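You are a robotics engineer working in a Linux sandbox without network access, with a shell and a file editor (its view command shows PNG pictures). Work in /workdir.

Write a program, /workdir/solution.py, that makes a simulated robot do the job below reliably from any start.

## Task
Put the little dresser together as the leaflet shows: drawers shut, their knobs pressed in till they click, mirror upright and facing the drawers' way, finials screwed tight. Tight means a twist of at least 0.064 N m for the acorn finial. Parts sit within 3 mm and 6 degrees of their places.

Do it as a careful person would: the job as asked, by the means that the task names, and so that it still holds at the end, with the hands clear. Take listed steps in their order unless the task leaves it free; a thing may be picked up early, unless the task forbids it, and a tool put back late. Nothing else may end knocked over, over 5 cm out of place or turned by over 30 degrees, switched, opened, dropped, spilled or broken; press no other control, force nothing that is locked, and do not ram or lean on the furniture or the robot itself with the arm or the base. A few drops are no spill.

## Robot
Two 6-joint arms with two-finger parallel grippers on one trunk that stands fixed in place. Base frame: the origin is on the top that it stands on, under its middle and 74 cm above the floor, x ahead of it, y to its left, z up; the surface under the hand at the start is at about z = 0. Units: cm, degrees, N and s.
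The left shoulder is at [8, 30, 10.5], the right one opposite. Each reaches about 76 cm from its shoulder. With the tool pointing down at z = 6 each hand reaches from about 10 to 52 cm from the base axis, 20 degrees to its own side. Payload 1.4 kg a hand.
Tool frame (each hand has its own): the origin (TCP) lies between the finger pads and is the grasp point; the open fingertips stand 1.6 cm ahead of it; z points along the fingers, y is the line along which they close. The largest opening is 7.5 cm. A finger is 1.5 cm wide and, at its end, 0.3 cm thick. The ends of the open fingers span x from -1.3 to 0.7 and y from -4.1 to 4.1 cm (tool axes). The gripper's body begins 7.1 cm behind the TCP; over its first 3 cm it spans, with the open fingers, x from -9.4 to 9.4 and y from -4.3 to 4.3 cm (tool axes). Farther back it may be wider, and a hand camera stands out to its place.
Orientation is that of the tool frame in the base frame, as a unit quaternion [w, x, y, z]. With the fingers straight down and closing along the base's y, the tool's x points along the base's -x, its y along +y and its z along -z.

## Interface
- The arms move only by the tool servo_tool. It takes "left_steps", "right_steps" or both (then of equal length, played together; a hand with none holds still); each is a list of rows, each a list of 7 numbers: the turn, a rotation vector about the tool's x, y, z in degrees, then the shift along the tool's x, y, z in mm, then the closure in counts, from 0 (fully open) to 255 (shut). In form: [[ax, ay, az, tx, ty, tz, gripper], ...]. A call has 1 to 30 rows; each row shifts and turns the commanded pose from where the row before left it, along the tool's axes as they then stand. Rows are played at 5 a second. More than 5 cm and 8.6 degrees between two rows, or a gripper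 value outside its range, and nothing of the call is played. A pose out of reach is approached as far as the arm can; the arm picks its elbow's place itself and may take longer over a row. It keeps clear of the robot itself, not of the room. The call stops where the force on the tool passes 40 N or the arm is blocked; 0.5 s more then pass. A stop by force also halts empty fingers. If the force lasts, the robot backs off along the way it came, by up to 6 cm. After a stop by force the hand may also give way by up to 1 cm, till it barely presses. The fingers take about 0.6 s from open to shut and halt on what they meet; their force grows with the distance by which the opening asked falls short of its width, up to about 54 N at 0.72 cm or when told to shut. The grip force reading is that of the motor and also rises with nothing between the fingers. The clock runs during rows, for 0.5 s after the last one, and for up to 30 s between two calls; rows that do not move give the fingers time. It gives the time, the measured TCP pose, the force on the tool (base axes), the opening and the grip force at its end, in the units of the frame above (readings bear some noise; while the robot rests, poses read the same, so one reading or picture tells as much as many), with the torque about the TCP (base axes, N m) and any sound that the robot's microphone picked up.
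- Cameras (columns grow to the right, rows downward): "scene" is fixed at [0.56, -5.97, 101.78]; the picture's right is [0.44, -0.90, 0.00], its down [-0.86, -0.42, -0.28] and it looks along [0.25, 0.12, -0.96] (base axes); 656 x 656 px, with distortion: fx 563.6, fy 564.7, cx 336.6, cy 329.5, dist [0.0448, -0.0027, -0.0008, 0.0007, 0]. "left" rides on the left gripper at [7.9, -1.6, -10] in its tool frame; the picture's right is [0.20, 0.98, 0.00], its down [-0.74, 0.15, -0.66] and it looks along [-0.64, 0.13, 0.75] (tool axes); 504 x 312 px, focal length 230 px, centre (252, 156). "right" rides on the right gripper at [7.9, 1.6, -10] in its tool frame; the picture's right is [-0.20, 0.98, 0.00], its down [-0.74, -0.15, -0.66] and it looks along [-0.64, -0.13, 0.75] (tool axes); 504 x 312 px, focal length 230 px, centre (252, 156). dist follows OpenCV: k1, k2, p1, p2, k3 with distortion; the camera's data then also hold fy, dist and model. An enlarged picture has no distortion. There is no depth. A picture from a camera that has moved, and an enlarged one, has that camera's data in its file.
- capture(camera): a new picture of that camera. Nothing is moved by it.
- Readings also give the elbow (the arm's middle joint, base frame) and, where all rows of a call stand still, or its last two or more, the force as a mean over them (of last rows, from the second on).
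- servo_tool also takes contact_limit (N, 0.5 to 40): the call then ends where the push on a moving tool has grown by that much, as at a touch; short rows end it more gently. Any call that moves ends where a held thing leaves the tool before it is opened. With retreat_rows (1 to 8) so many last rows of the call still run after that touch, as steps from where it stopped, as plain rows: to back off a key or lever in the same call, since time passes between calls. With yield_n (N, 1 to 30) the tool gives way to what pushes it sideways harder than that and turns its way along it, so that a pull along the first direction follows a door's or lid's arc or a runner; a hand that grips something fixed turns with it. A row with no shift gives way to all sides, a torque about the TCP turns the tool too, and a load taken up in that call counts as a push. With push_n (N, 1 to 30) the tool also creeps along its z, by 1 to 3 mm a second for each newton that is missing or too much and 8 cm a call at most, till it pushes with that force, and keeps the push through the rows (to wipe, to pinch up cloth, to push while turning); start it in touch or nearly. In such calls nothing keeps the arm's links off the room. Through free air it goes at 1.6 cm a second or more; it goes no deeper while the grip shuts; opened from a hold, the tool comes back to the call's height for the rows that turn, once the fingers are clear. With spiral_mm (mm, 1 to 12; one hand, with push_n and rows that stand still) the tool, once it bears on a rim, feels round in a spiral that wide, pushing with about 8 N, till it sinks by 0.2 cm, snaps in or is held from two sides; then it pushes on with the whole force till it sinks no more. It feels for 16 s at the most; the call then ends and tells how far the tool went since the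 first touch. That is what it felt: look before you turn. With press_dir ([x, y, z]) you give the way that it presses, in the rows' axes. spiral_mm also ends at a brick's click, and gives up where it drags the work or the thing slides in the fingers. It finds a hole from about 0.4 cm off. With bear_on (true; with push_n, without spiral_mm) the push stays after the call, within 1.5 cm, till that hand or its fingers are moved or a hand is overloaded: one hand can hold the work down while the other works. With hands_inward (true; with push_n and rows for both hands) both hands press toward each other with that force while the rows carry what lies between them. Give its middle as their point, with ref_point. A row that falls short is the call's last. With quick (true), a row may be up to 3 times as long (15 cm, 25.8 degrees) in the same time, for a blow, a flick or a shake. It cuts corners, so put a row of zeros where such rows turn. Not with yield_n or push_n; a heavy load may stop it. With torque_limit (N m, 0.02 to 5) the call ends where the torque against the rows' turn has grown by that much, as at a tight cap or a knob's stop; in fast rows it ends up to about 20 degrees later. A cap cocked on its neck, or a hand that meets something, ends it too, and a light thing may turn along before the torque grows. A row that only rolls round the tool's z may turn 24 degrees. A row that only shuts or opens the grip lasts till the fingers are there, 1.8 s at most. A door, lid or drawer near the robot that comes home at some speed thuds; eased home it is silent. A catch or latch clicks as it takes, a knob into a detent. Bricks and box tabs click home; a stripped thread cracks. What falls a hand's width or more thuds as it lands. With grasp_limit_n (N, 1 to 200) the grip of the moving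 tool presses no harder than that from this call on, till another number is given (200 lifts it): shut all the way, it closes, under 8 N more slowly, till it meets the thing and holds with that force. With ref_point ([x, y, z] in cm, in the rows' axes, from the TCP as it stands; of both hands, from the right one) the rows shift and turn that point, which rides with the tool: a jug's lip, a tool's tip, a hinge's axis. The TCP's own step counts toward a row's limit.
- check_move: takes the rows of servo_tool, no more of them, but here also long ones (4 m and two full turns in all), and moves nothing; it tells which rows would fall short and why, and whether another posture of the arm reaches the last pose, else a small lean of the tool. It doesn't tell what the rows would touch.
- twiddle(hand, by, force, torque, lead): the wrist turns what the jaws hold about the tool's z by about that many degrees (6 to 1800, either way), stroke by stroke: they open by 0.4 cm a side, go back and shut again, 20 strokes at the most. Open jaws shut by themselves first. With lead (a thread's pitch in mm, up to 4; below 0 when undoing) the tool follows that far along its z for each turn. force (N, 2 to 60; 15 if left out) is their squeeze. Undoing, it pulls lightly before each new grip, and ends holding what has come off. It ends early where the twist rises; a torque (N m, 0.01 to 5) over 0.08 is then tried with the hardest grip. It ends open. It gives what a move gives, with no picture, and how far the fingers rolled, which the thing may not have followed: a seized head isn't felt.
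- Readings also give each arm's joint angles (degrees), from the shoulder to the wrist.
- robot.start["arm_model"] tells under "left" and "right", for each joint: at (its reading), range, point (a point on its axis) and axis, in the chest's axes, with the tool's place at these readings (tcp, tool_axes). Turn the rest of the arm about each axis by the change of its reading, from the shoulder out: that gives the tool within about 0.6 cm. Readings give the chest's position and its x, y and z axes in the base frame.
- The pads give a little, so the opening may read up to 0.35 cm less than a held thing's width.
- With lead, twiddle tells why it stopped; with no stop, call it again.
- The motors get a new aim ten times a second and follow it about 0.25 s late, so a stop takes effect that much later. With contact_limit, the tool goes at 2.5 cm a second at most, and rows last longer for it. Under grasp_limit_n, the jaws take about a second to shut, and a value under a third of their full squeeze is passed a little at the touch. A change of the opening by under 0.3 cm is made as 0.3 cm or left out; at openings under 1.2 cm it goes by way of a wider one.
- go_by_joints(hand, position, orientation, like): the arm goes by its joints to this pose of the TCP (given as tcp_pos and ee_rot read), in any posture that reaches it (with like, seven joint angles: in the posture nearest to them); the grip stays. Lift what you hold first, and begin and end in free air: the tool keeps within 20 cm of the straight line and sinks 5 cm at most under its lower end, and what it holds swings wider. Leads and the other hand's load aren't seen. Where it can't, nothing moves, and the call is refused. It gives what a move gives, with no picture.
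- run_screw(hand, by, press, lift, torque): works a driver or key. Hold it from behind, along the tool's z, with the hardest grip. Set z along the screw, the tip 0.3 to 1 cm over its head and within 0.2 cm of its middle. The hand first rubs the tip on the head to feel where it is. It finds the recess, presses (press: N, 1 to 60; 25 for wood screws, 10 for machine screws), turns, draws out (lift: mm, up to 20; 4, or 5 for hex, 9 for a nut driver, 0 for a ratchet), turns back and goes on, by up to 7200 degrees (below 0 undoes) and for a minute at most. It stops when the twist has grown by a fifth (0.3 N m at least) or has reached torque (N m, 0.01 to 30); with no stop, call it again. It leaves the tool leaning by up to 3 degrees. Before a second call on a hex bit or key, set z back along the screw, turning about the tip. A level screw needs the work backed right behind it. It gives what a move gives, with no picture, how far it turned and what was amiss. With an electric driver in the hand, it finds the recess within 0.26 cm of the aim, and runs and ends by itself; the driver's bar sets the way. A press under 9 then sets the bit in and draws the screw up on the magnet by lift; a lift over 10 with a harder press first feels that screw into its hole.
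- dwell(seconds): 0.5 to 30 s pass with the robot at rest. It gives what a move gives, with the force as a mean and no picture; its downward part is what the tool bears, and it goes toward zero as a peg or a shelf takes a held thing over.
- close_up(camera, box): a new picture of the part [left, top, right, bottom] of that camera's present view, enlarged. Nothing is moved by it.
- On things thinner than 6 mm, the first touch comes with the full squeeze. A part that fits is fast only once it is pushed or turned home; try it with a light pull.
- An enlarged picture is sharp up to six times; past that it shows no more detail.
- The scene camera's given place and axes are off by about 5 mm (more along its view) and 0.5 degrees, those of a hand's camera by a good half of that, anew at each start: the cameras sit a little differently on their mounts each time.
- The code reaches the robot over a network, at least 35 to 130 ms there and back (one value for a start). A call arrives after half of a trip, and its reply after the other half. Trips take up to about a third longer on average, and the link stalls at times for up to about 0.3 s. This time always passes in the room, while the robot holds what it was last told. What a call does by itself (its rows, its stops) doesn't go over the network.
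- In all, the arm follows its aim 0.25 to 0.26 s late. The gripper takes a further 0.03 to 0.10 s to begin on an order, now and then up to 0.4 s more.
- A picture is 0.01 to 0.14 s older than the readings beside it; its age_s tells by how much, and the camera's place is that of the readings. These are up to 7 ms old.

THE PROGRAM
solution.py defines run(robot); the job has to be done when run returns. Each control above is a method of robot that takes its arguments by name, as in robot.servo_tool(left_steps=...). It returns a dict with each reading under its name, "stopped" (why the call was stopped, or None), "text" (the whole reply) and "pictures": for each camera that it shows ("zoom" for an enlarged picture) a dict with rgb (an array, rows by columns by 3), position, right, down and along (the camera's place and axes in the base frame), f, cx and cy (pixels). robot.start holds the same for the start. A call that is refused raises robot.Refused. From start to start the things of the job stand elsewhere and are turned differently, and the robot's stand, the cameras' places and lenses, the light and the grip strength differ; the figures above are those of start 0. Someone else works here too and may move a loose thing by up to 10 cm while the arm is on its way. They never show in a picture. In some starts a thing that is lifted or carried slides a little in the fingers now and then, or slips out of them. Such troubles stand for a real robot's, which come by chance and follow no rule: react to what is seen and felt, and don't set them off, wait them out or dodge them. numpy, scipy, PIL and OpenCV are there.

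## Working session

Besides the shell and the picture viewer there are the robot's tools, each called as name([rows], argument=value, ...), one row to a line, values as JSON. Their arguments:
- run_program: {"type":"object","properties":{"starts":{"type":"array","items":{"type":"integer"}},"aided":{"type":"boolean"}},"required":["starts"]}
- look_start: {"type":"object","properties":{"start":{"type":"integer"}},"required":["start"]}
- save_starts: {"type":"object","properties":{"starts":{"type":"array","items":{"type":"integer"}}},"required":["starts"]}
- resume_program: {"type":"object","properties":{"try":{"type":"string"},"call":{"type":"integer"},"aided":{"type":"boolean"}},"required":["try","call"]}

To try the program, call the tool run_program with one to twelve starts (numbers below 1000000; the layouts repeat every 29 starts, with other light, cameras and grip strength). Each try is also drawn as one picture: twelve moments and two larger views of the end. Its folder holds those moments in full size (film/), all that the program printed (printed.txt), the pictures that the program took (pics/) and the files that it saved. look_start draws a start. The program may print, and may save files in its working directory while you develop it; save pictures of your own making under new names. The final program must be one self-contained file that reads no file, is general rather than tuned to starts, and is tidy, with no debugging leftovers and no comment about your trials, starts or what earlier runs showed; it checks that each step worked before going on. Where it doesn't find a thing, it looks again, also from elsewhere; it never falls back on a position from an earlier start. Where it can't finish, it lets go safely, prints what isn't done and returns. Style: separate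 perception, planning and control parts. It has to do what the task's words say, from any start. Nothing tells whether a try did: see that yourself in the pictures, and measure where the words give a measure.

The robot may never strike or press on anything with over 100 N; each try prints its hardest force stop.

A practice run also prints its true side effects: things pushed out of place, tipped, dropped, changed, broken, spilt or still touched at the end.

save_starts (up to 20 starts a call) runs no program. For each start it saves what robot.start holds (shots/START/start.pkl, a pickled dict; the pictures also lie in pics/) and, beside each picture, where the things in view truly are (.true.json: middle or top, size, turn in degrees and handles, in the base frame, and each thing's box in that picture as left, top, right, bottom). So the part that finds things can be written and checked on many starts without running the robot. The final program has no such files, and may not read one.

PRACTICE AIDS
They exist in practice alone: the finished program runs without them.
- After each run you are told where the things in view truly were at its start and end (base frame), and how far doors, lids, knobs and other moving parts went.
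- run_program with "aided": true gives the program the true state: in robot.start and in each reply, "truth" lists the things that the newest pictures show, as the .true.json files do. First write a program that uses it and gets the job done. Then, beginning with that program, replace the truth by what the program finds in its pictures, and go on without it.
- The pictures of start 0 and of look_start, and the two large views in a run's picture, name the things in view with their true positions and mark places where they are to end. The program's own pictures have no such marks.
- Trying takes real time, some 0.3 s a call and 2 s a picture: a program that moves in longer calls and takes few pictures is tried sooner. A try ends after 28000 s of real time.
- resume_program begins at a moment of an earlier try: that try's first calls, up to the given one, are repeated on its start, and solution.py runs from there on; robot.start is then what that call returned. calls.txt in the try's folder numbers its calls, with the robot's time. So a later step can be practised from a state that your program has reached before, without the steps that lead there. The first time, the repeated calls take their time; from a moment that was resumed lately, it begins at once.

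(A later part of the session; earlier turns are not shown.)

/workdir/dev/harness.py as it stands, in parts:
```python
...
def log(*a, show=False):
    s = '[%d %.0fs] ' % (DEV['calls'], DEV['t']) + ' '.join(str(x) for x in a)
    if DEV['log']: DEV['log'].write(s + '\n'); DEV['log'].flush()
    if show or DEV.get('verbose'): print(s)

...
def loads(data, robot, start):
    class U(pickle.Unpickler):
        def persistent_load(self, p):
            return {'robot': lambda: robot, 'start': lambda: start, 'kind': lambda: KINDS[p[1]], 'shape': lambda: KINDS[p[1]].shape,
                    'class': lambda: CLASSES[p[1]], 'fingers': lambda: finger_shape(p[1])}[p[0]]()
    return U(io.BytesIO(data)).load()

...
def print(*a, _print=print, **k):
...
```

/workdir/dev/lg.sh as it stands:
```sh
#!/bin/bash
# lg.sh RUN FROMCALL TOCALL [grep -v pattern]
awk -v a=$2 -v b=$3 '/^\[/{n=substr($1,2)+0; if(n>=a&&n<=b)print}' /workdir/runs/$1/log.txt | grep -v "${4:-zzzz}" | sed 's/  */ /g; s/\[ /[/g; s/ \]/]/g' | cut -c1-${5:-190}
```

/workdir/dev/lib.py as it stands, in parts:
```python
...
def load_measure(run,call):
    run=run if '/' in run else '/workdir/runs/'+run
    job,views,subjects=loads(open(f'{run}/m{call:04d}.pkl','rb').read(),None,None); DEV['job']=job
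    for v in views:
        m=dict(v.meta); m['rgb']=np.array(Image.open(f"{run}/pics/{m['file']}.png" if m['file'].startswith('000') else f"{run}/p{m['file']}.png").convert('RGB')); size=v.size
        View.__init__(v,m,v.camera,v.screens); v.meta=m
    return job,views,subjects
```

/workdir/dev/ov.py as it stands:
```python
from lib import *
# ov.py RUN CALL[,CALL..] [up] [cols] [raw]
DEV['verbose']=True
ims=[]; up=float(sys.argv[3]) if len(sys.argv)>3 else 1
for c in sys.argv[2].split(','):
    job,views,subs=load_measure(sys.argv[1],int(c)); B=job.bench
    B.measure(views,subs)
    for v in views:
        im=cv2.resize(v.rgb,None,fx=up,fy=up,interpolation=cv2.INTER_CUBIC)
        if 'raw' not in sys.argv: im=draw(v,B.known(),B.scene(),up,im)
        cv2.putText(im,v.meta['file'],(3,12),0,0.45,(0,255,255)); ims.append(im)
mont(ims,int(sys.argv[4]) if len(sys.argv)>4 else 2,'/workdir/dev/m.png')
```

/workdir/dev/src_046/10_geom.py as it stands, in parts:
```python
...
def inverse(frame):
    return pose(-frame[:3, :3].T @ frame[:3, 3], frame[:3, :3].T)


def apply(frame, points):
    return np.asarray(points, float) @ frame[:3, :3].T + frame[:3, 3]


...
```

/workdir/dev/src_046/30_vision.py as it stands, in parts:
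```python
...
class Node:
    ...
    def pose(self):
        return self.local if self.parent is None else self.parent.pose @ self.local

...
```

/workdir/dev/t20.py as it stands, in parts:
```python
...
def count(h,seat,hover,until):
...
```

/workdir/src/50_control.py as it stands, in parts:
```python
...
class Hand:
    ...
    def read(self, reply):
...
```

```bash
cd /workdir; grep -h "take mirror" runs/04[5-8]_start*/log.txt | cut -c1-110 | awk '{ $1=""; $2=""; print }' | sort | uniq -c | sort -k4,4 | cut -c1-100 | head -50; dev/lg.sh 048_start9 400 424 'glide' 200
```

```text
      1   take mirror left z [-0.01 -0.82 -0.57] x [-0. 0.57 -0.82] depth 0.3 score 5.53
      1   take mirror left z [-0.01 -0.87 -0.5 ] x [-0. 0.5 -0.87] depth 0.7 score 5.42
      1   take mirror left z [-0.04 -0.87 -0.49] x [-0.18 0.49 -0.86] depth 0.3 score 6.46
      1   take mirror left z [-0.07 -0.9 -0.42] x [-0.18 0.43 -0.89] depth 0.3 score 6.44
      1   take mirror left z [-0.09 -0.94 -0.33] x [-0.16 0.34 -0.93] depth 0.3 score 6.49
      1   take mirror left z [-0.09 -0.94 -0.34] x [-0.14 0.35 -0.93] depth 0.3 score 6.43
      1   take mirror left z [-0.13 -0.93 -0.34] x [-0.14 0.35 -0.92] depth 0.3 score 6.49
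      1   take mirror right z [ 0. 0.71 -0.71] x [ 0.02 -0.71 -0.71] depth 0.3 score 6.63
      1   take mirror right z [ 0. 0.82 -0.57] x [ 0. -0.57 -0.82] depth 0.3 score 6.29
      1   take mirror right z [ 0.01 0.71 -0.71] x [-0. -0.71 -0.71] depth 0.3 score 6.35
      1   take mirror right z [ 0.01 0.77 -0.64] x [ 0.01 -0.64 -0.77] depth 0.3 score 6.34
      1   take mirror right z [ 0.01 0.77 -0.64] x [ 0.01 -0.64 -0.77] depth 0.3 score 6.55
      1   take mirror right z [ 0.01 0.82 -0.57] x [-0.11 -0.57 -0.81] depth 0.3 score 6.39
      1   take mirror right z [ 0.01 0.82 -0.57] x [-0.12 -0.57 -0.81] depth 0.3 score 6.39
      1   take mirror right z [ 0.01 0.87 -0.5 ] x [-0.11 -0.49 -0.86] depth 0.3 score 6.49
      1   take mirror right z [ 0.02 0.71 -0.71] x [-0.02 -0.71 -0.71] depth 0.3 score 5.87
      1   take mirror right z [ 0.02 0.77 -0.64] x [-0.02 -0.64 -0.77] depth 0.3 score 5.97
      1   take mirror right z [ 0.02 0.77 -0.64] x [-0.03 -0.64 -0.77] depth 0.3 score 5.79
      1   take mirror right z [ 0.02 0.82 -0.57] x [-0.01 -0.57 -0.82] depth 0.3 score 6.22
      1   take mirror right z [ 0.02 0.82 -0.57] x [-0.18 -0.56 -0.81] depth 0.3 score 6.46
      1   take mirror right z [ 0.03 0.82 -0.57] x [-0.08 -0.57 -0.82] depth 0.3 score 6.39
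      1   take mirror right z [ 0.03 0.83 -0.56] x [-0.16 -0.55 -0.82] depth 0.3 score 6.46
      1   take mirror right z [-0. 0.71 -0.71] x [ 0.02 -0.71 -0.71] depth 0.3 score 6.03
      1   take mirror right z [-0. 0.77 -0.64] x [-0. -0.64 -0.77] depth 0.3 score 6.22
      1   take mirror right z [-0. 0.82 -0.57] x [ 0.02 -0.57 -0.82] depth 0.3 score 6.57
      1   take mirror right z [-0.01 0.77 -0.64] x [ 0. -0.64 -0.77] depth 0.3 score 6.46
      1   take mirror right z [-0.01 0.77 -0.64] x [ 0. -0.64 -0.77] depth 0.3 score 6.48
      1   take mirror right z [-0.01 0.77 -0.64] x [-0. -0.64 -0.77] depth 0.3 score 6.35
      1   take mirror right z [-0.01 0.77 -0.64] x [-0. -0.64 -0.77] depth 0.3 score 6.39
      1   take mirror right z [-0.01 0.82 -0.57] x [-0.1 -0.57 -0.82] depth 0.3 score 6.51
      1   take mirror right z [-0.02 0.82 -0.57] x [-0.11 -0.57 -0.82] depth 0.3 score 6.51
      1   take mirror right z [-0.02 0.82 -0.57] x [-0.12 -0.57 -0.81] depth 0.3 score 6.51
      1   take mirror right z [-0.03 0.87 -0.49] x [-0.17 -0.48 -0.86] depth 0.3 score 6.49
      1   take mirror right z [-0.04 0.82 -0.56] x [-0.19 -0.56 -0.81] depth 0.3 score 6.38
      1   take mirror right z [-0.04 0.87 -0.5 ] x [-0.15 -0.5 -0.85] depth 0.3 score 6.43
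      1   take mirror right z [-0.05 0.83 -0.56] x [-0.18 -0.56 -0.81] depth 0.3 score 6.51
      1   take mirror right z [-0.05 0.87 -0.49] x [-0.16 -0.49 -0.86] depth 0.3 score 6.09
      1   take mirror right z [-0.05 0.87 -0.49] x [-0.16 -0.49 -0.86] depth 0.3 score 6.40
      1   take mirror right z [-0.07 0.76 -0.64] x [ 0.05 -0.64 -0.77] depth 0.3 score 5.70
      1   take mirror right z [-0.07 0.82 -0.56] x [-0.11 -0.57 -0.82] depth 0.3 score 6.47
      1   take mirror right z [-0.07 0.91 -0.41] x [-0.15 -0.42 -0.9 ] depth 0.3 score 6.45
      1   take mirror right z [-0.1 0.86 -0.49] x [-0.16 -0.5 -0.85] depth 0.3 score 6.30
      1   take mirror right z [-0.13 0.86 -0.5 ] x [-0.1 -0.51 -0.85] depth 0.3 score 6.42
[402 625s] measure 4 hands 0.09/0.2 0.05/0.2 cpu 0.2
[402 625s] review che 0.87/601 pos 0.65/331 pos 0.78/136 mir 0.72/461 fin 0.95/8 fin 0.00/0 [] cpu 0.8
[403 625s] measure 1 post ev 0.77/93 mv 0.04/1.1 hands 0.00/0.0 0.04/0.0 cpu 0.1
[405 629s] measure 1 post ev 0.75/221 mv 0.00/0.7 hands 0.00/0.0 0.09/0.2 cpu 0.1
[409 635s] gap right 0 54 -> 1.51 53.0
[412 641s] travel left to [27.42 30.03 19.54] q [0. -28. 22. -24. 0. 0.] left [-0.12 0.67 -0.04 0.01 0.1 0.04] cpu 0.0
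[413 648s] travel right to [37.05 13.57 25.14] q [47. 32. -41. -39. 30. 24.] left [-0.32 1.15 -1.08 0.67 0.42 -0.17] cpu 0.1
[414 655s] travel left to [31.12 14.41 11.16] q [-45. -23. 45. -52. 7. -94.] left [-0.32 -0.45 -0.17 0.08 -0.03 0.05] cpu 0.0
[415 655s] measure 1 chest ev 0.80/156 mv 0.11/0.0 hands 0.08/0.1 0.00/0.0 cpu 0.1
[417 660s] press left [-0. -0. -16.] () moved [0.05 0.01 -0.2] turned [-0.2 -0.4 -0.]
[420 660s] measure 3 post ev 0.00/0 mv 0.00/0.0 ABSENT chest ev 0.71/332 mv 0.04/0.0 hands 0.17/0.3 0.00/0.0 cpu 1.0
[423 660s] measure 3 post ev 0.00/0 mv 0.00/0.0 ABSENT chest ev 0.71/345 mv 0.03/0.0 hands 0.02/0.0 0.00/0.0 cpu 0.8
[423 660s] check post in -2.32 tip -2.31 aside [-0.18 -0.14 -0.] turn [0.7 0.3 0.2]
[423 660s] TROUBLE post 1: the post or its seat is not where it was < put_tenon hook_in size_up check
```

```bash
cd /workdir; dev/lg.sh 048_start9 424 671 'glide\|review\|measure 4\|REPLY' 170 | grep -v "measure.*post ev 0.[3-9]" | head -70; cd dev; python3 ov.py 048_start9 420 1 3 >/dev/null
```

```text
[435 680s] travel left to [27.4 29.85 19.48] q [0. -28. 22. -24. 0. 0.] left [0.43 0.41 0.09 -0.23 0.05 0.22] cpu 0.1
[438 690s] travel left to [31.11 14.09 11.27] q [-51. -17. 40. -50. 18. -76.] left [-0.74 -0.6 0.23 -0.06 0.4 0.32] cpu 0.4
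[439 690s] measure 1 chest ev 0.77/161 mv 0.05/0.0 hands 0.07/0.2 0.00/0.0 cpu 0.1
[441 695s] press left [-0. -0. -16.] () moved [0.09 0.09 0.07] turned [0.2 -0.5 0.3]
[444 695s] measure 3 post ev 0.00/0 mv 0.00/0.0 ABSENT chest ev 0.65/352 mv 0.07/0.0 hands 0.13/0.3 0.00/0.0 cpu 1.0
[447 695s] measure 3 post ev 0.00/0 mv 0.00/0.0 ABSENT chest ev 0.65/357 mv 0.01/0.0 hands 0.01/0.0 0.00/0.0 cpu 0.9
[447 695s] check post in -2.45 tip -2.44 aside [-0.16 -0. -0.] turn [0.7 0.5 0.1]
[447 695s] TROUBLE post 1: the post or its seat is not where it was < put_tenon hook_in size_up check
[459 708s] travel left to [30.95 13.5 11.64] q [-55. -4. 28. -37. 26. -69.] left [0.08 0.22 0.03 0.08 0.04 -0.01] cpu 0.0
[460 708s] measure 1 chest ev 0.73/131 mv 0.05/0.1 hands 0.08/0.2 0.00/0.0 cpu 0.1
[462 714s] press left [-0. -0. -16.] () moved [0. -0.04 0.1] turned [-0.4 -0.5 -0.]
[465 714s] measure 3 post ev 0.00/0 mv 0.00/0.0 ABSENT chest ev 0.67/344 mv 0.07/0.1 hands 0.09/0.2 0.00/0.0 cpu 0.8
[468 714s] measure 3 post ev 0.00/0 mv 0.00/0.0 ABSENT chest ev 0.67/343 mv 0.01/0.0 hands 0.01/0.0 0.00/0.0 cpu 0.8
[468 714s] check post in -2.30 tip -2.29 aside [-0.25 -0.12 -0.] turn [0.2 0.6 0.2]
[468 714s] TROUBLE post 1: the post or its seat is not where it was < put_tenon hook_in size_up check
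[480 733s] travel left to [27.61 29.88 19.18] q [0. -28. 22. -24. 0. 0.] left [0.28 -0.52 0.06 -0.05 0. -0.36] cpu 0.4
[483 742s] travel left to [30.97 13.85 11.73] q [-54. -9. 33. -45. 25. -58.] left [-0.26 0.57 -0.06 0.14 -0.02 0.58] cpu 0.4
[484 742s] measure 1 chest ev 0.76/140 mv 0.06/0.1 hands 0.04/0.1 0.00/0.0 cpu 0.1
[486 748s] press left [-0. -0. -16.] () moved [0.03 0.08 -0.02] turned [-0. -0.4 0.4]
[489 748s] measure 3 post ev 0.00/0 mv 0.00/0.0 ABSENT chest ev 0.62/323 mv 0.01/0.0 hands 0.08/0.2 0.00/0.0 cpu 0.8
[492 748s] measure 3 post ev 0.00/0 mv 0.00/0.0 ABSENT chest ev 0.62/323 mv 0.01/0.0 hands 0.01/0.0 0.00/0.0 cpu 0.8
[492 748s] check post in -2.34 tip -2.33 aside [-0.33 0.11 -0.] turn [0.2 0.7 0.2]
[492 748s] TROUBLE post 1: the post or its seat is not where it was < put_tenon hook_in size_up check
[505 773s] travel left to [31.25 14.23 11.47] q [-16. -13. 35. -48. -16. 60.] left [-0.01 -0.5 0.55 -0.38 -0.31 -0.23] cpu 1.5
[506 773s] measure 1 chest ev 0.82/140 mv 0.05/0.1 hands 0.08/0.2 0.00/0.0 cpu 0.1
[508 778s] press left [-0. -0. -16.] () moved [0.01 0.06 -0.09] turned [0.2 -0.1 0.1]
[511 778s] check post in -2.15 tip -2.15 aside [-0.33 -0.49 -0.] turn [-1.2 1.1 -1.7]
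[515 788s] check post in -2.06 tip -1.87 aside [-2.12 0.06 -0.] turn [6.9 11.2 1.6]
[519 792s] check post in -1.14 tip -1.00 aside [0.25 0.81 -0.] turn [8.1 5. -0.4]
[523 797s] measure 1 post ev 0.00/0 mv 0.00/0.0 ABSENT chest ev 0.56/146 mv 0.01/0.1 hands 0.01/0.0 0.00/0.0 cpu 0.4
[526 797s] check post in -0.15 tip -0.07 aside [0.11 -0.17 -0.] turn [3.1 5.4 -4.8]
[528 804s] press right [0. 0. -2.] () moved [0.05 -0.01 -0.04] turned [1.3 0.2 0.3]
[529 807s] press right [-2.2 -1.8 -2.] () moved [-0.29 -0.04 0.02] turned [1.5 -0.1 0.5]
[530 811s] press right [-1.5 -1.3 -5.] (0.2, 14) moved [-0.47 0.02 0.1] turned [1.8 0.2 0.7]
[531 811s] check post in -0.22 tip -0.09 aside [0.1 -0.3 -0.] turn [7.1 5.7 0.5]
[537 819s] check post in -0.28 tip -0.15 aside [0.11 -0.3 -0.] turn [6.5 5.1 1.2]
[541 824s] measure 1 post ev 0.00/0 mv 0.00/0.0 ABSENT chest ev 0.64/123 mv 0.01/0.1 hands 0.03/0.1 0.00/0.0 cpu 0.4
[544 824s] check post in 0.72 tip 0.85 aside [-0.08 0.21 -0.] turn [6. 6.4 -0.5]
[548 830s] check post in 0.58 tip 0.72 aside [-0.06 0.11 -0.] turn [6.4 7.6 -0.5]
[550 835s] press right [0. 0. -2.] () moved [-0.06 0.18 -0.08] turned [-1.2 1.2 -0.4]
[551 837s] press right [-1.6 -1.4 -2.] () moved [-0.22 0.08 0.05] turned [-0.6 1. -0.1]
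[552 841s] press right [-1.1 -0.9 -5.] (0.2, 14) moved [-0.38 -0.11 0.] turned [-0.6 1.5 -0.6]
[553 845s] press right [-1.1 -0.9 -5.] (0.1, 14) moved [-1.04 -0.81 -0.34] turned [-1.4 2.8 -0.6]
[554 845s] check post in 0.66 tip 0.68 aside [0.1 -1.11 -0.] turn [-1.3 3.6 -1.2]
[560 855s] check post in 0.45 tip 0.57 aside [-0.21 0.73 -0.] turn [7.1 4.7 0.1]
[564 860s] check post in 0.09 tip 0.20 aside [0.23 -0.75 -0.] turn [5.4 4.4 1.1]
[568 865s] measure 1 post ev 0.00/0 mv 0.00/0.0 ABSENT chest ev 0.43/124 mv 0.12/0.3 hands 0.32/0.9 0.00/0.0 cpu 0.4
[571 865s] check post in 0.30 tip 0.42 aside [-0.11 0.41 -0.] turn [6.9 5.2 -1.2]
[573 871s] press right [0. 0. -2.] () moved [0.02 0.03 -0.02] turned [0.3 -0.3 0.3]
[574 874s] press right [-2.8 -2.1 -2.] () moved [-1.23 -0.31 -0.09] turned [0.4 0.7 0.5]
[575 878s] press right [-2. -1.5 -5.] (0.2, 14) moved [-0.52 -0.8 -0.04] turned [-0.3 1.5 -0.5]
[579 878s] check post in 0.65 tip 0.81 aside [0.11 0.02 -0.] turn [10.8 4.3 -2.9]
[580 883s] press right [0. 0. -5.] (0.15, 12) moved [-1.01 -3.1 -0.78] turned [-3. 2.3 -2.6]
[581 883s] measure 1 post ev 0.00/0 mv 0.00/0.0 ABSENT chest ev 0.00/0 mv 0.00/0.0 ABSENT hands 0.54/1.5 0.00/0.0 cpu 0.4
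[584 883s] measure 3 post ev 0.00/0 mv 0.12/0.2 ABSENT chest ev 0.69/238 mv 1.52/4.2 hands 0.10/0.3 0.10/0.2 cpu 0.9
[584 883s] check post in 1.49 tip 1.43 aside [2.02 -1.97 -0.] turn [-1.9 -3.5 1.6]
[584 883s] TROUBLE post 1: the post or its seat is not where it was < put_tenon hook_in push_home check
[596 897s] AIM ANEW right [0.98 3.8 0. 0. 0.43 -0.24] -> [0.72 0.47 0. 0. 0. 0.]
[605 903s] travel right to [37.96 9.2 30.55] q [41. 29. -41. -38. 43. 29.] left [1.29 3.41 1.02 -1.76 0.29 0.26] cpu 0.0
[607 914s] travel left to [31.35 8.19 11.76] q [-56. 6. 16. -34. 19. -61.] left [0.12 0.5 -0.15 0.19 0.1 -0.28] cpu 0.9
[608 914s] measure 1 chest ev 0.87/156 mv 0.61/2.3 hands 0.12/0.1 0.00/0.0 cpu 0.1
[610 920s] press left [-0. -0. -16.] () moved [0.01 0.07 -0.05] turned [-0.3 0.1 -0.2]
[613 920s] check post in -5.27 tip -5.22 aside [-0.82 -0.18 -0.] turn [-0.4 6. -0.4]
[617 928s] check post in -0.98 tip -0.82 aside [-0.2 0.69 -0.] turn [7.9 7.3 -0.5]
[621 932s] check post in -0.28 tip -0.14 aside [-0.29 0.05 -0.] turn [6.2 7.4 -0.7]
[625 936s] check post in -0.34 tip -0.20 aside [-0.06 0.06 -0.] turn [6.2 6.7 -1.]
[627 940s] press right [0. 0. -2.] () moved [0.07 -0.09 -0.11] turned [0.5 -0. 0.1]
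[628 943s] press right [-2.4 -1.5 -2.] () moved [-1.98 -0.34 -0.24] turned [0.4 2.3 1.]
[629 943s] measure 1 post ev 0.00/0 mv 0.00/0.0 ABSENT chest ev 0.59/119 mv 0.04/0.0 hands 0.02/0.0 0.00/0.0 cpu 0.3
[632 943s] check post in -0.06 tip 0.17 aside [-0.54 0.37 -0.] turn [11. 10.4 0.9]
```

View /workdir/dev/m.png

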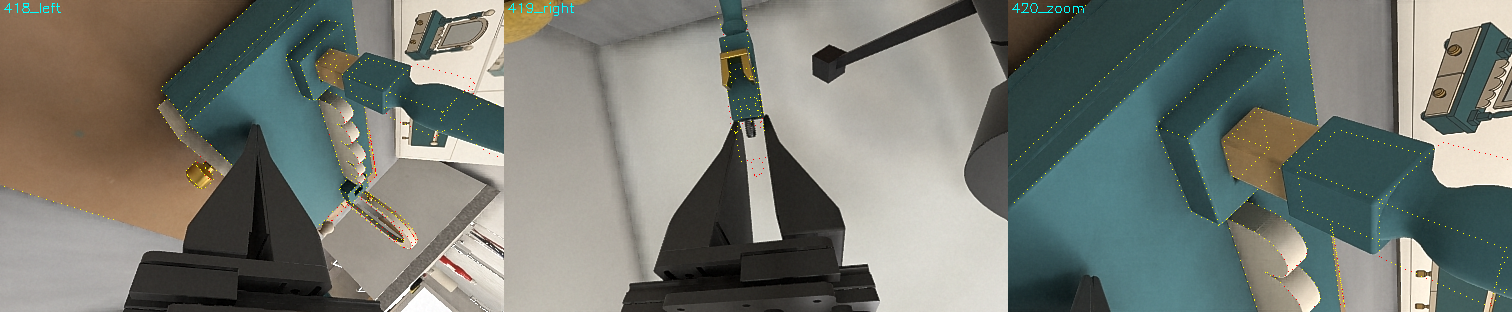

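```bash
cd /workdir; cat > dev/g1.py <<'EOF'
import sys,re,glob
# g1.py RUNS step : grips, number of checks and time per step
for f in sorted(sum((glob.glob('/workdir/runs/%s_start*/log.txt'%r) for r in sys.argv[1].split(',')),[])):
    t=open(f).read(); out=[]
    for m in re.finditer(r'\[(\d+) (\d+)s\] == (%s)\n(.*?)(?=\[(\d+) (\d+)s\] (==|end))'%sys.argv[2],t,re.S):
        g=re.findall(r'take (\w+) (\w+) z \[(.*?)\] x \[(.*?)\] depth (\S+)',m[4])
        out.append(' '.join('%s z%s x%s'%(h[0],','.join('%.1f'%float(v) for v in z.split()),'%.1f'%float(x.split()[2])) for p,h,z,x,d in g[-1:])+' ck%d %ds'%(m[4].count(' check '),int(m[6])-int(m[2])))
    print(f.split('/')[3].replace('_start',' '),' | '.join(out))
EOF
python3 dev/g1.py 046,048 'post .|rail'; dev/lg.sh 048_start9 405 413 'zzz' 170; grep -h "gap right 0 54" runs/048_start9/log.txt | head -3
```

```text
046 0 r z-0.0,0.4,-0.9 x-0.4 ck6 84s | r z-0.0,0.7,-0.7 x-0.7 ck5 84s | r z-0.0,0.6,-0.8 x-0.6 ck7 79s
046 10 r z0.0,0.3,-0.9 x-0.3 ck7 90s | r z0.0,0.7,-0.7 x-0.7 ck7 86s | r z0.0,0.6,-0.8 x-0.6 ck6 68s
046 12 r z0.0,0.4,-0.9 x-0.4 ck6 90s | r z0.0,0.7,-0.7 x-0.7 ck7 88s | r z-0.1,0.6,-0.8 x-0.6 ck0 536s
046 14 r z-0.0,0.4,-0.9 x-0.4 ck6 88s | r z-0.0,0.8,-0.6 x-0.8 ck11 122s | r z-0.0,0.6,-0.8 x-0.6 ck6 70s
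046 16 r z0.0,0.4,-0.9 x-0.4 ck6 87s | r z0.0,0.8,-0.6 x-0.8 ck6 81s | r z0.0,0.6,-0.8 x-0.6 ck7 79s
046 17 r z0.0,0.4,-0.9 x-0.4 ck6 86s | r z0.0,0.7,-0.7 x-0.7 ck7 81s | r z0.7,-0.0,-0.7 x-0.7 ck5 77s
046 19 r z0.0,0.3,-0.9 x-0.3 ck6 80s | r z0.0,0.7,-0.7 x-0.7 ck5 75s | l z-0.1,-1.0,-0.1 x-1.0 ck6 269s
046 3 r z0.0,0.3,-0.9 x-0.3 ck7 93s | r z-0.0,0.6,-0.8 x-0.6 ck5 76s | r z0.0,0.6,-0.8 x-0.6 ck5 65s
046 5 
046 7 r z-0.0,0.3,-0.9 x-0.3 ck7 91s | l z0.0,-0.9,-0.4 x-0.9 ck5 81s | r z-0.0,0.6,-0.8 x-0.6 ck5 78s
046 8 r z-0.0,0.5,-0.9 x-0.5 ck6 77s | r z-0.0,0.8,-0.6 x-0.8 ck5 83s | r z-0.0,0.7,-0.7 x-0.7 ck6 70s
046 9 
048 0 r z-0.0,0.4,-0.9 x-0.4 ck6 85s | r z-0.0,0.8,-0.6 x-0.8 ck11 118s | r z-0.0,0.6,-0.8 x-0.6 ck6 76s
048 11 r z-0.1,0.6,-0.8 x-0.6 ck5 74s | l z0.1,-0.7,-0.7 x-0.7 ck5 80s | r z-0.1,0.6,-0.8 x-0.6 ck6 81s
048 12 r z0.0,0.4,-0.9 x-0.4 ck5 78s | r z0.0,0.7,-0.7 x-0.7 ck7 87s | r z0.0,0.6,-0.8 x-0.6 ck5 83s
048 14 r z-0.0,0.4,-0.9 x-0.4 ck6 89s | r z-0.0,0.8,-0.6 x-0.8 ck8 97s | r z-0.0,0.6,-0.8 x-0.6 ck5 71s
048 16 
048 17 r z0.0,0.4,-0.9 x-0.4 ck5 80s | r z0.0,0.7,-0.7 x-0.7 ck8 103s | l z-0.0,-1.0,-0.3 x-1.0 ck5 81s
048 19 r z0.0,0.3,-0.9 x-0.3 ck7 88s | r z0.0,0.7,-0.7 x-0.7 ck6 78s | r z0.0,0.5,-0.9 x0.5 ck7 83s
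048 2 r z0.0,0.4,-0.9 x-0.4 ck5 74s | r z0.0,0.7,-0.7 x-0.7 ck4 79s | r z0.0,0.6,-0.8 x-0.6 ck5 85s
048 5 r z0.0,0.4,-0.9 x-0.4 ck6 86s | l z-0.0,-0.8,-0.6 x-0.8 ck5 103s | r z0.1,0.6,-0.8 x-0.6 ck5 79s
048 7 r z-0.0,0.3,-0.9 x-0.3 ck6 92s | l z0.0,-0.9,-0.5 x-0.9 ck5 80s | r z-0.0,0.6,-0.8 x-0.6 ck6 83s
048 8 r z-0.0,0.5,-0.9 x-0.5 ck5 78s | r z-0.0,0.8,-0.6 x-0.8 ck7 85s | r z-0.0,0.7,-0.7 x-0.7 ck6 68s
048 9 r z0.0,0.4,-0.9 x-0.4 ck6 81s | r z0.1,0.8,-0.6 x-0.8 ck30 377s
[405 629s] measure 1 post ev 0.75/221 mv 0.00/0.7 hands 0.00/0.0 0.09/0.2 cpu 0.1
[406 631s] glide right want [6.22 1.04 3.29 -8.77 -4.02 -6.77] left [0.17 -1.35 0.35 -0.54 -0.53 -0.66] err [-0.02 -0.05 0.28]
[407 632s] glide right want [0.17 -1.35 0.35 -0.54 -0.53 -0.66] left [-0. 0.85 -0.38 0.1 -0.23 0.22] err [0.19 0.02 -0.12]
[408 634s] glide right want [-0. 0.85 -0.38 0.1 -0.23 0.22] left [-0.07 -0.36 0.13 -0.13 0.15 0.08] err [-0.02 0. 0.09]
[409 635s] gap right 0 54 -> 1.51 53.0
[410 637s] glide right want [-0. 0.21 -3.51 3.29 0. 0.] left [0.11 -0.37 -0.12 0.09 -0.03 -0.02] err [-0.05 0.01 0.19]
[411 638s] glide right want [0.11 0.11 -4.23 3.72 -0.03 -0.02] left [0.08 0.03 0.07 -0.37 -0.03 -0.01] err [0.08 0.06 0.]
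[412 641s] travel left to [27.42 30.03 19.54] q [0. -28. 22. -24. 0. 0.] left [-0.12 0.67 -0.04 0.01 0.1 0.04] cpu 0.0
[413 648s] travel right to [37.05 13.57 25.14] q [47. 32. -41. -39. 30. 24.] left [-0.32 1.15 -1.08 0.67 0.42 -0.17] cpu 0.1
[357 552s]   gap right 0 54 -> 0.72 53.8
[409 635s]   gap right 0 54 -> 1.51 53.0
```

```bash
cd /workdir; python3 - <<'EOF'
import json
last=None
for l in open('runs/048_start9/truth.txt'):
    c,t,T=json.loads(l)
    if 403<=c<=425:
        p=[(x[1],x[2],x[3]) for x in T if 'post' in x[0]]
        if p!=last: print(c,t,p)
        last=p
EOF
cd dev; python3 - <<'EOF'
from lib import *
for c in (405,415,420):
    job,views,subs=load_measure('048_start9',c); B=job.bench; h=job.link.right
    p=B.posts[0]; print(c,p.middle,h.pose[:3,3],h.gap, apply(inverse(p.pose),h.pose[:3,3]))
EOF
sed -n 240,322p ../src/30_vision.py; grep -A12 "def post_shape" ../src/20_shapes.py
```

```text
403 624.8 [([22.0, -12.4, 8.4], -93.0, 0), ([21.7, -18.4, 8.4], 87.0, 0)]
410 636.6 [([22.0, -12.5, 8.6], -93.0, 0), ([21.7, -18.4, 8.4], 87.0, 0)]
411 638.2 [([21.9, -12.5, 10.4], -93.0, 0), ([21.7, -18.4, 8.4], 87.0, 0)]
412 641.1 [([21.9, -12.5, 10.5], -93.0, 0), ([21.7, -18.4, 8.4], 87.0, 0)]
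413 647.5 [([37.0, 13.1, 16.9], -95.0, 2), ([21.7, -18.4, 8.4], 87.0, 0)]
414 654.7 [([37.0, 13.2, 16.9], -95.0, 2), ([21.7, -18.4, 8.4], 87.0, 0)]
424 663.6 [([37.0, 13.2, 17.0], -95.0, 2), ([21.7, -18.4, 8.4], 87.0, 0)]
425 665.4 [([36.9, 13.2, 17.0], -95.0, 2), ([21.7, -18.4, 8.4], 87.0, 0)]
405 [ 22.14 -12.     8.36] [ 21.91 -13.51  15.82] 3.02 [ 2.12 -0.13 15.19]
415 [37.06 13.57 19.25] [36.99 13.65 25.  ] 1.48 [ 0.38  0.   13.49]
420 [37.06 13.57 19.25] [36.99 13.65 25.  ] 1.48 [ 0.38  0.   13.49]
class Fit:
    """Moves free nodes so that the edges of parts lie on the pictures' edges.

    Each node's covariance holds it near the pose that it had when the fit was set up."""

    def __init__(self, free, scene):
        self.free, self.scene = list(free), scene
        self.priors = [node.local.copy() for node in free]
        self.cov = block_diag(*[node.cov + 1e-9 * np.eye(6) for node in free])
        self.held = np.linalg.inv(self.cov)
        self.outlines = []

    def undo(self):
        for node, prior in zip(self.free, self.priors):
            node.local = prior.copy()

    def cov_of(self, node):
        start = 6 * self.free.index(node)
        return self.cov[start:start + 6, start:start + 6]

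    def _outlines(self, pairs, most):
        outlines = (Outline(view, node, self.scene, most=most if node in self.free else most // 2) for view, node in pairs)
        return [outline for outline in outlines if len(outline.points) > 5]

    def _step(self, step):
        for index, node in enumerate(self.free):
            node.local = displaced(node.local, step[6 * index:6 * index + 6])

    def hunt(self, pairs, nodes=None):
        """Tries many poses of some free nodes, as far off as their doubt allows, and goes to the best."""
        nodes = nodes or self.free
        random, reach = np.random.default_rng(0), 50
        root = np.linalg.cholesky(np.linalg.inv(self.held))
        root = root[:, np.repeat([node in nodes for node in self.free], 6)]
        for scale in (1.0, 0.35):
            outlines = self._outlines(pairs, 160)
            if not outlines:
                return
            motion = np.vstack([outline.jacobian(self.free) for outline in outlines]) @ root
            _, sizes, axes = np.linalg.svd(motion / np.sqrt(len(motion)), full_matrices=False)
            if sizes[0] * scale < 1.2:
                return
            sizes, axes = sizes[sizes > 0.4], axes[sizes > 0.4]
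            motion = (motion @ axes.T).astype(np.float32)
            trust = np.vstack([outline.peaks(reach)[1] for outline in outlines]).astype(np.float32)
            tries = np.vstack([np.zeros(len(sizes)), random.normal(0, 1.2 * scale, (2000, len(sizes)))])
            for blur in np.geomspace(np.clip(sizes[0] * scale / 5, 1, 4), 0.8, 7):
                table = cv2.GaussianBlur(trust, (25, 1), blur) * blur * 2.5
                table = np.pad(np.minimum(table, 1), ((0, 0), (1, 1)))
                places = np.clip(np.rint(tries.astype(np.float32) @ motion.T).astype(int) + reach + 1, 0, 2 * reach + 2)
                scores = table[np.arange(len(table)), places].mean(1) - 0.003 * np.sum(tries ** 2, 1)
                best = tries[np.argsort(-scores)[:25]]
                noise = random.normal(size=(600, len(sizes))) * np.minimum(0.6 * scale, 1.2 * blur / sizes)
                tries = np.vstack([best, np.tile(best, (24, 1)) + noise])
            self._step(root @ axes.T @ best[0])
            if np.abs(motion @ best[0]).mean() < 3:
                return

    def refine(self, pairs, widths=(3.0, 1.8)):
        """Least squares on the nearest edges."""
        for widest in widths:
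            self.outlines = self._outlines(pairs, 320)
            for outline in self.outlines:
                outline.search(10)
            for width in np.geomspace(widest, 1.0, 5):
                information = self.held.copy()
                pull = -self.held @ np.concatenate([difference(p, node.local) for p, node in zip(self.priors, self.free)])
                for outline in self.outlines:
                    gaps, weights = outline.misfit(width)
                    jacobian = outline.jacobian(self.free)
                    weighted = jacobian.T * weights / (2.0 * outline.grain) ** 2
                    information += weighted @ jacobian
                    pull += weighted @ gaps
                self._step(np.linalg.solve(information, pull))
        self.cov = np.linalg.inv(information)

    def evidence(self, node=None):
        """The share of a part's outline that was found in the pictures, and the number of points on it."""
        weights = [outline.misfit(2.0)[1] for outline in self.outlines if node in (None, outline.node)]
        weights = np.concatenate(weights + [np.zeros(0)])
        return float(weights.sum() / max(len(weights), 1)), len(weights)


def post_shape():
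    pieces = box(span(0.6), span(0.6), (0, 2.03), WOOD)
    for heights in ((2.03, 4.12), (10.25, 14.45)):
        pieces += box(span(0.79), span(0.79), heights, TEAL)
    pieces += lathe([(0.78, 4.12), (0.48, 4.63), (0.77, 5.42), (0.81, 5.73), (0.7, 7.09), (0.51, 9.3), (0.71, 9.64),
                     (0.53, 9.99), (0.58, 10.25)], TEAL, sides=12, smooth=True)
    pieces += lathe([(0.3, 14.45), (0.3, 15.37), (0.2, 15.5)], STEEL, sides=12)
    pieces += box((0.79, 1.8), span(0.66), (11.36, 11.7), BRASS)
    for side in (-1, 1):
        cheek = np.array([(0.32, 11.7), (0.66, 11.7), (0.75, 12.85), (0.55, 12.85), (0.32, 12.45)]) * (side, 1)
        pieces += prism(cheek, 0, 0.79, 1.8, BRASS)
    return Shape(pieces)
```

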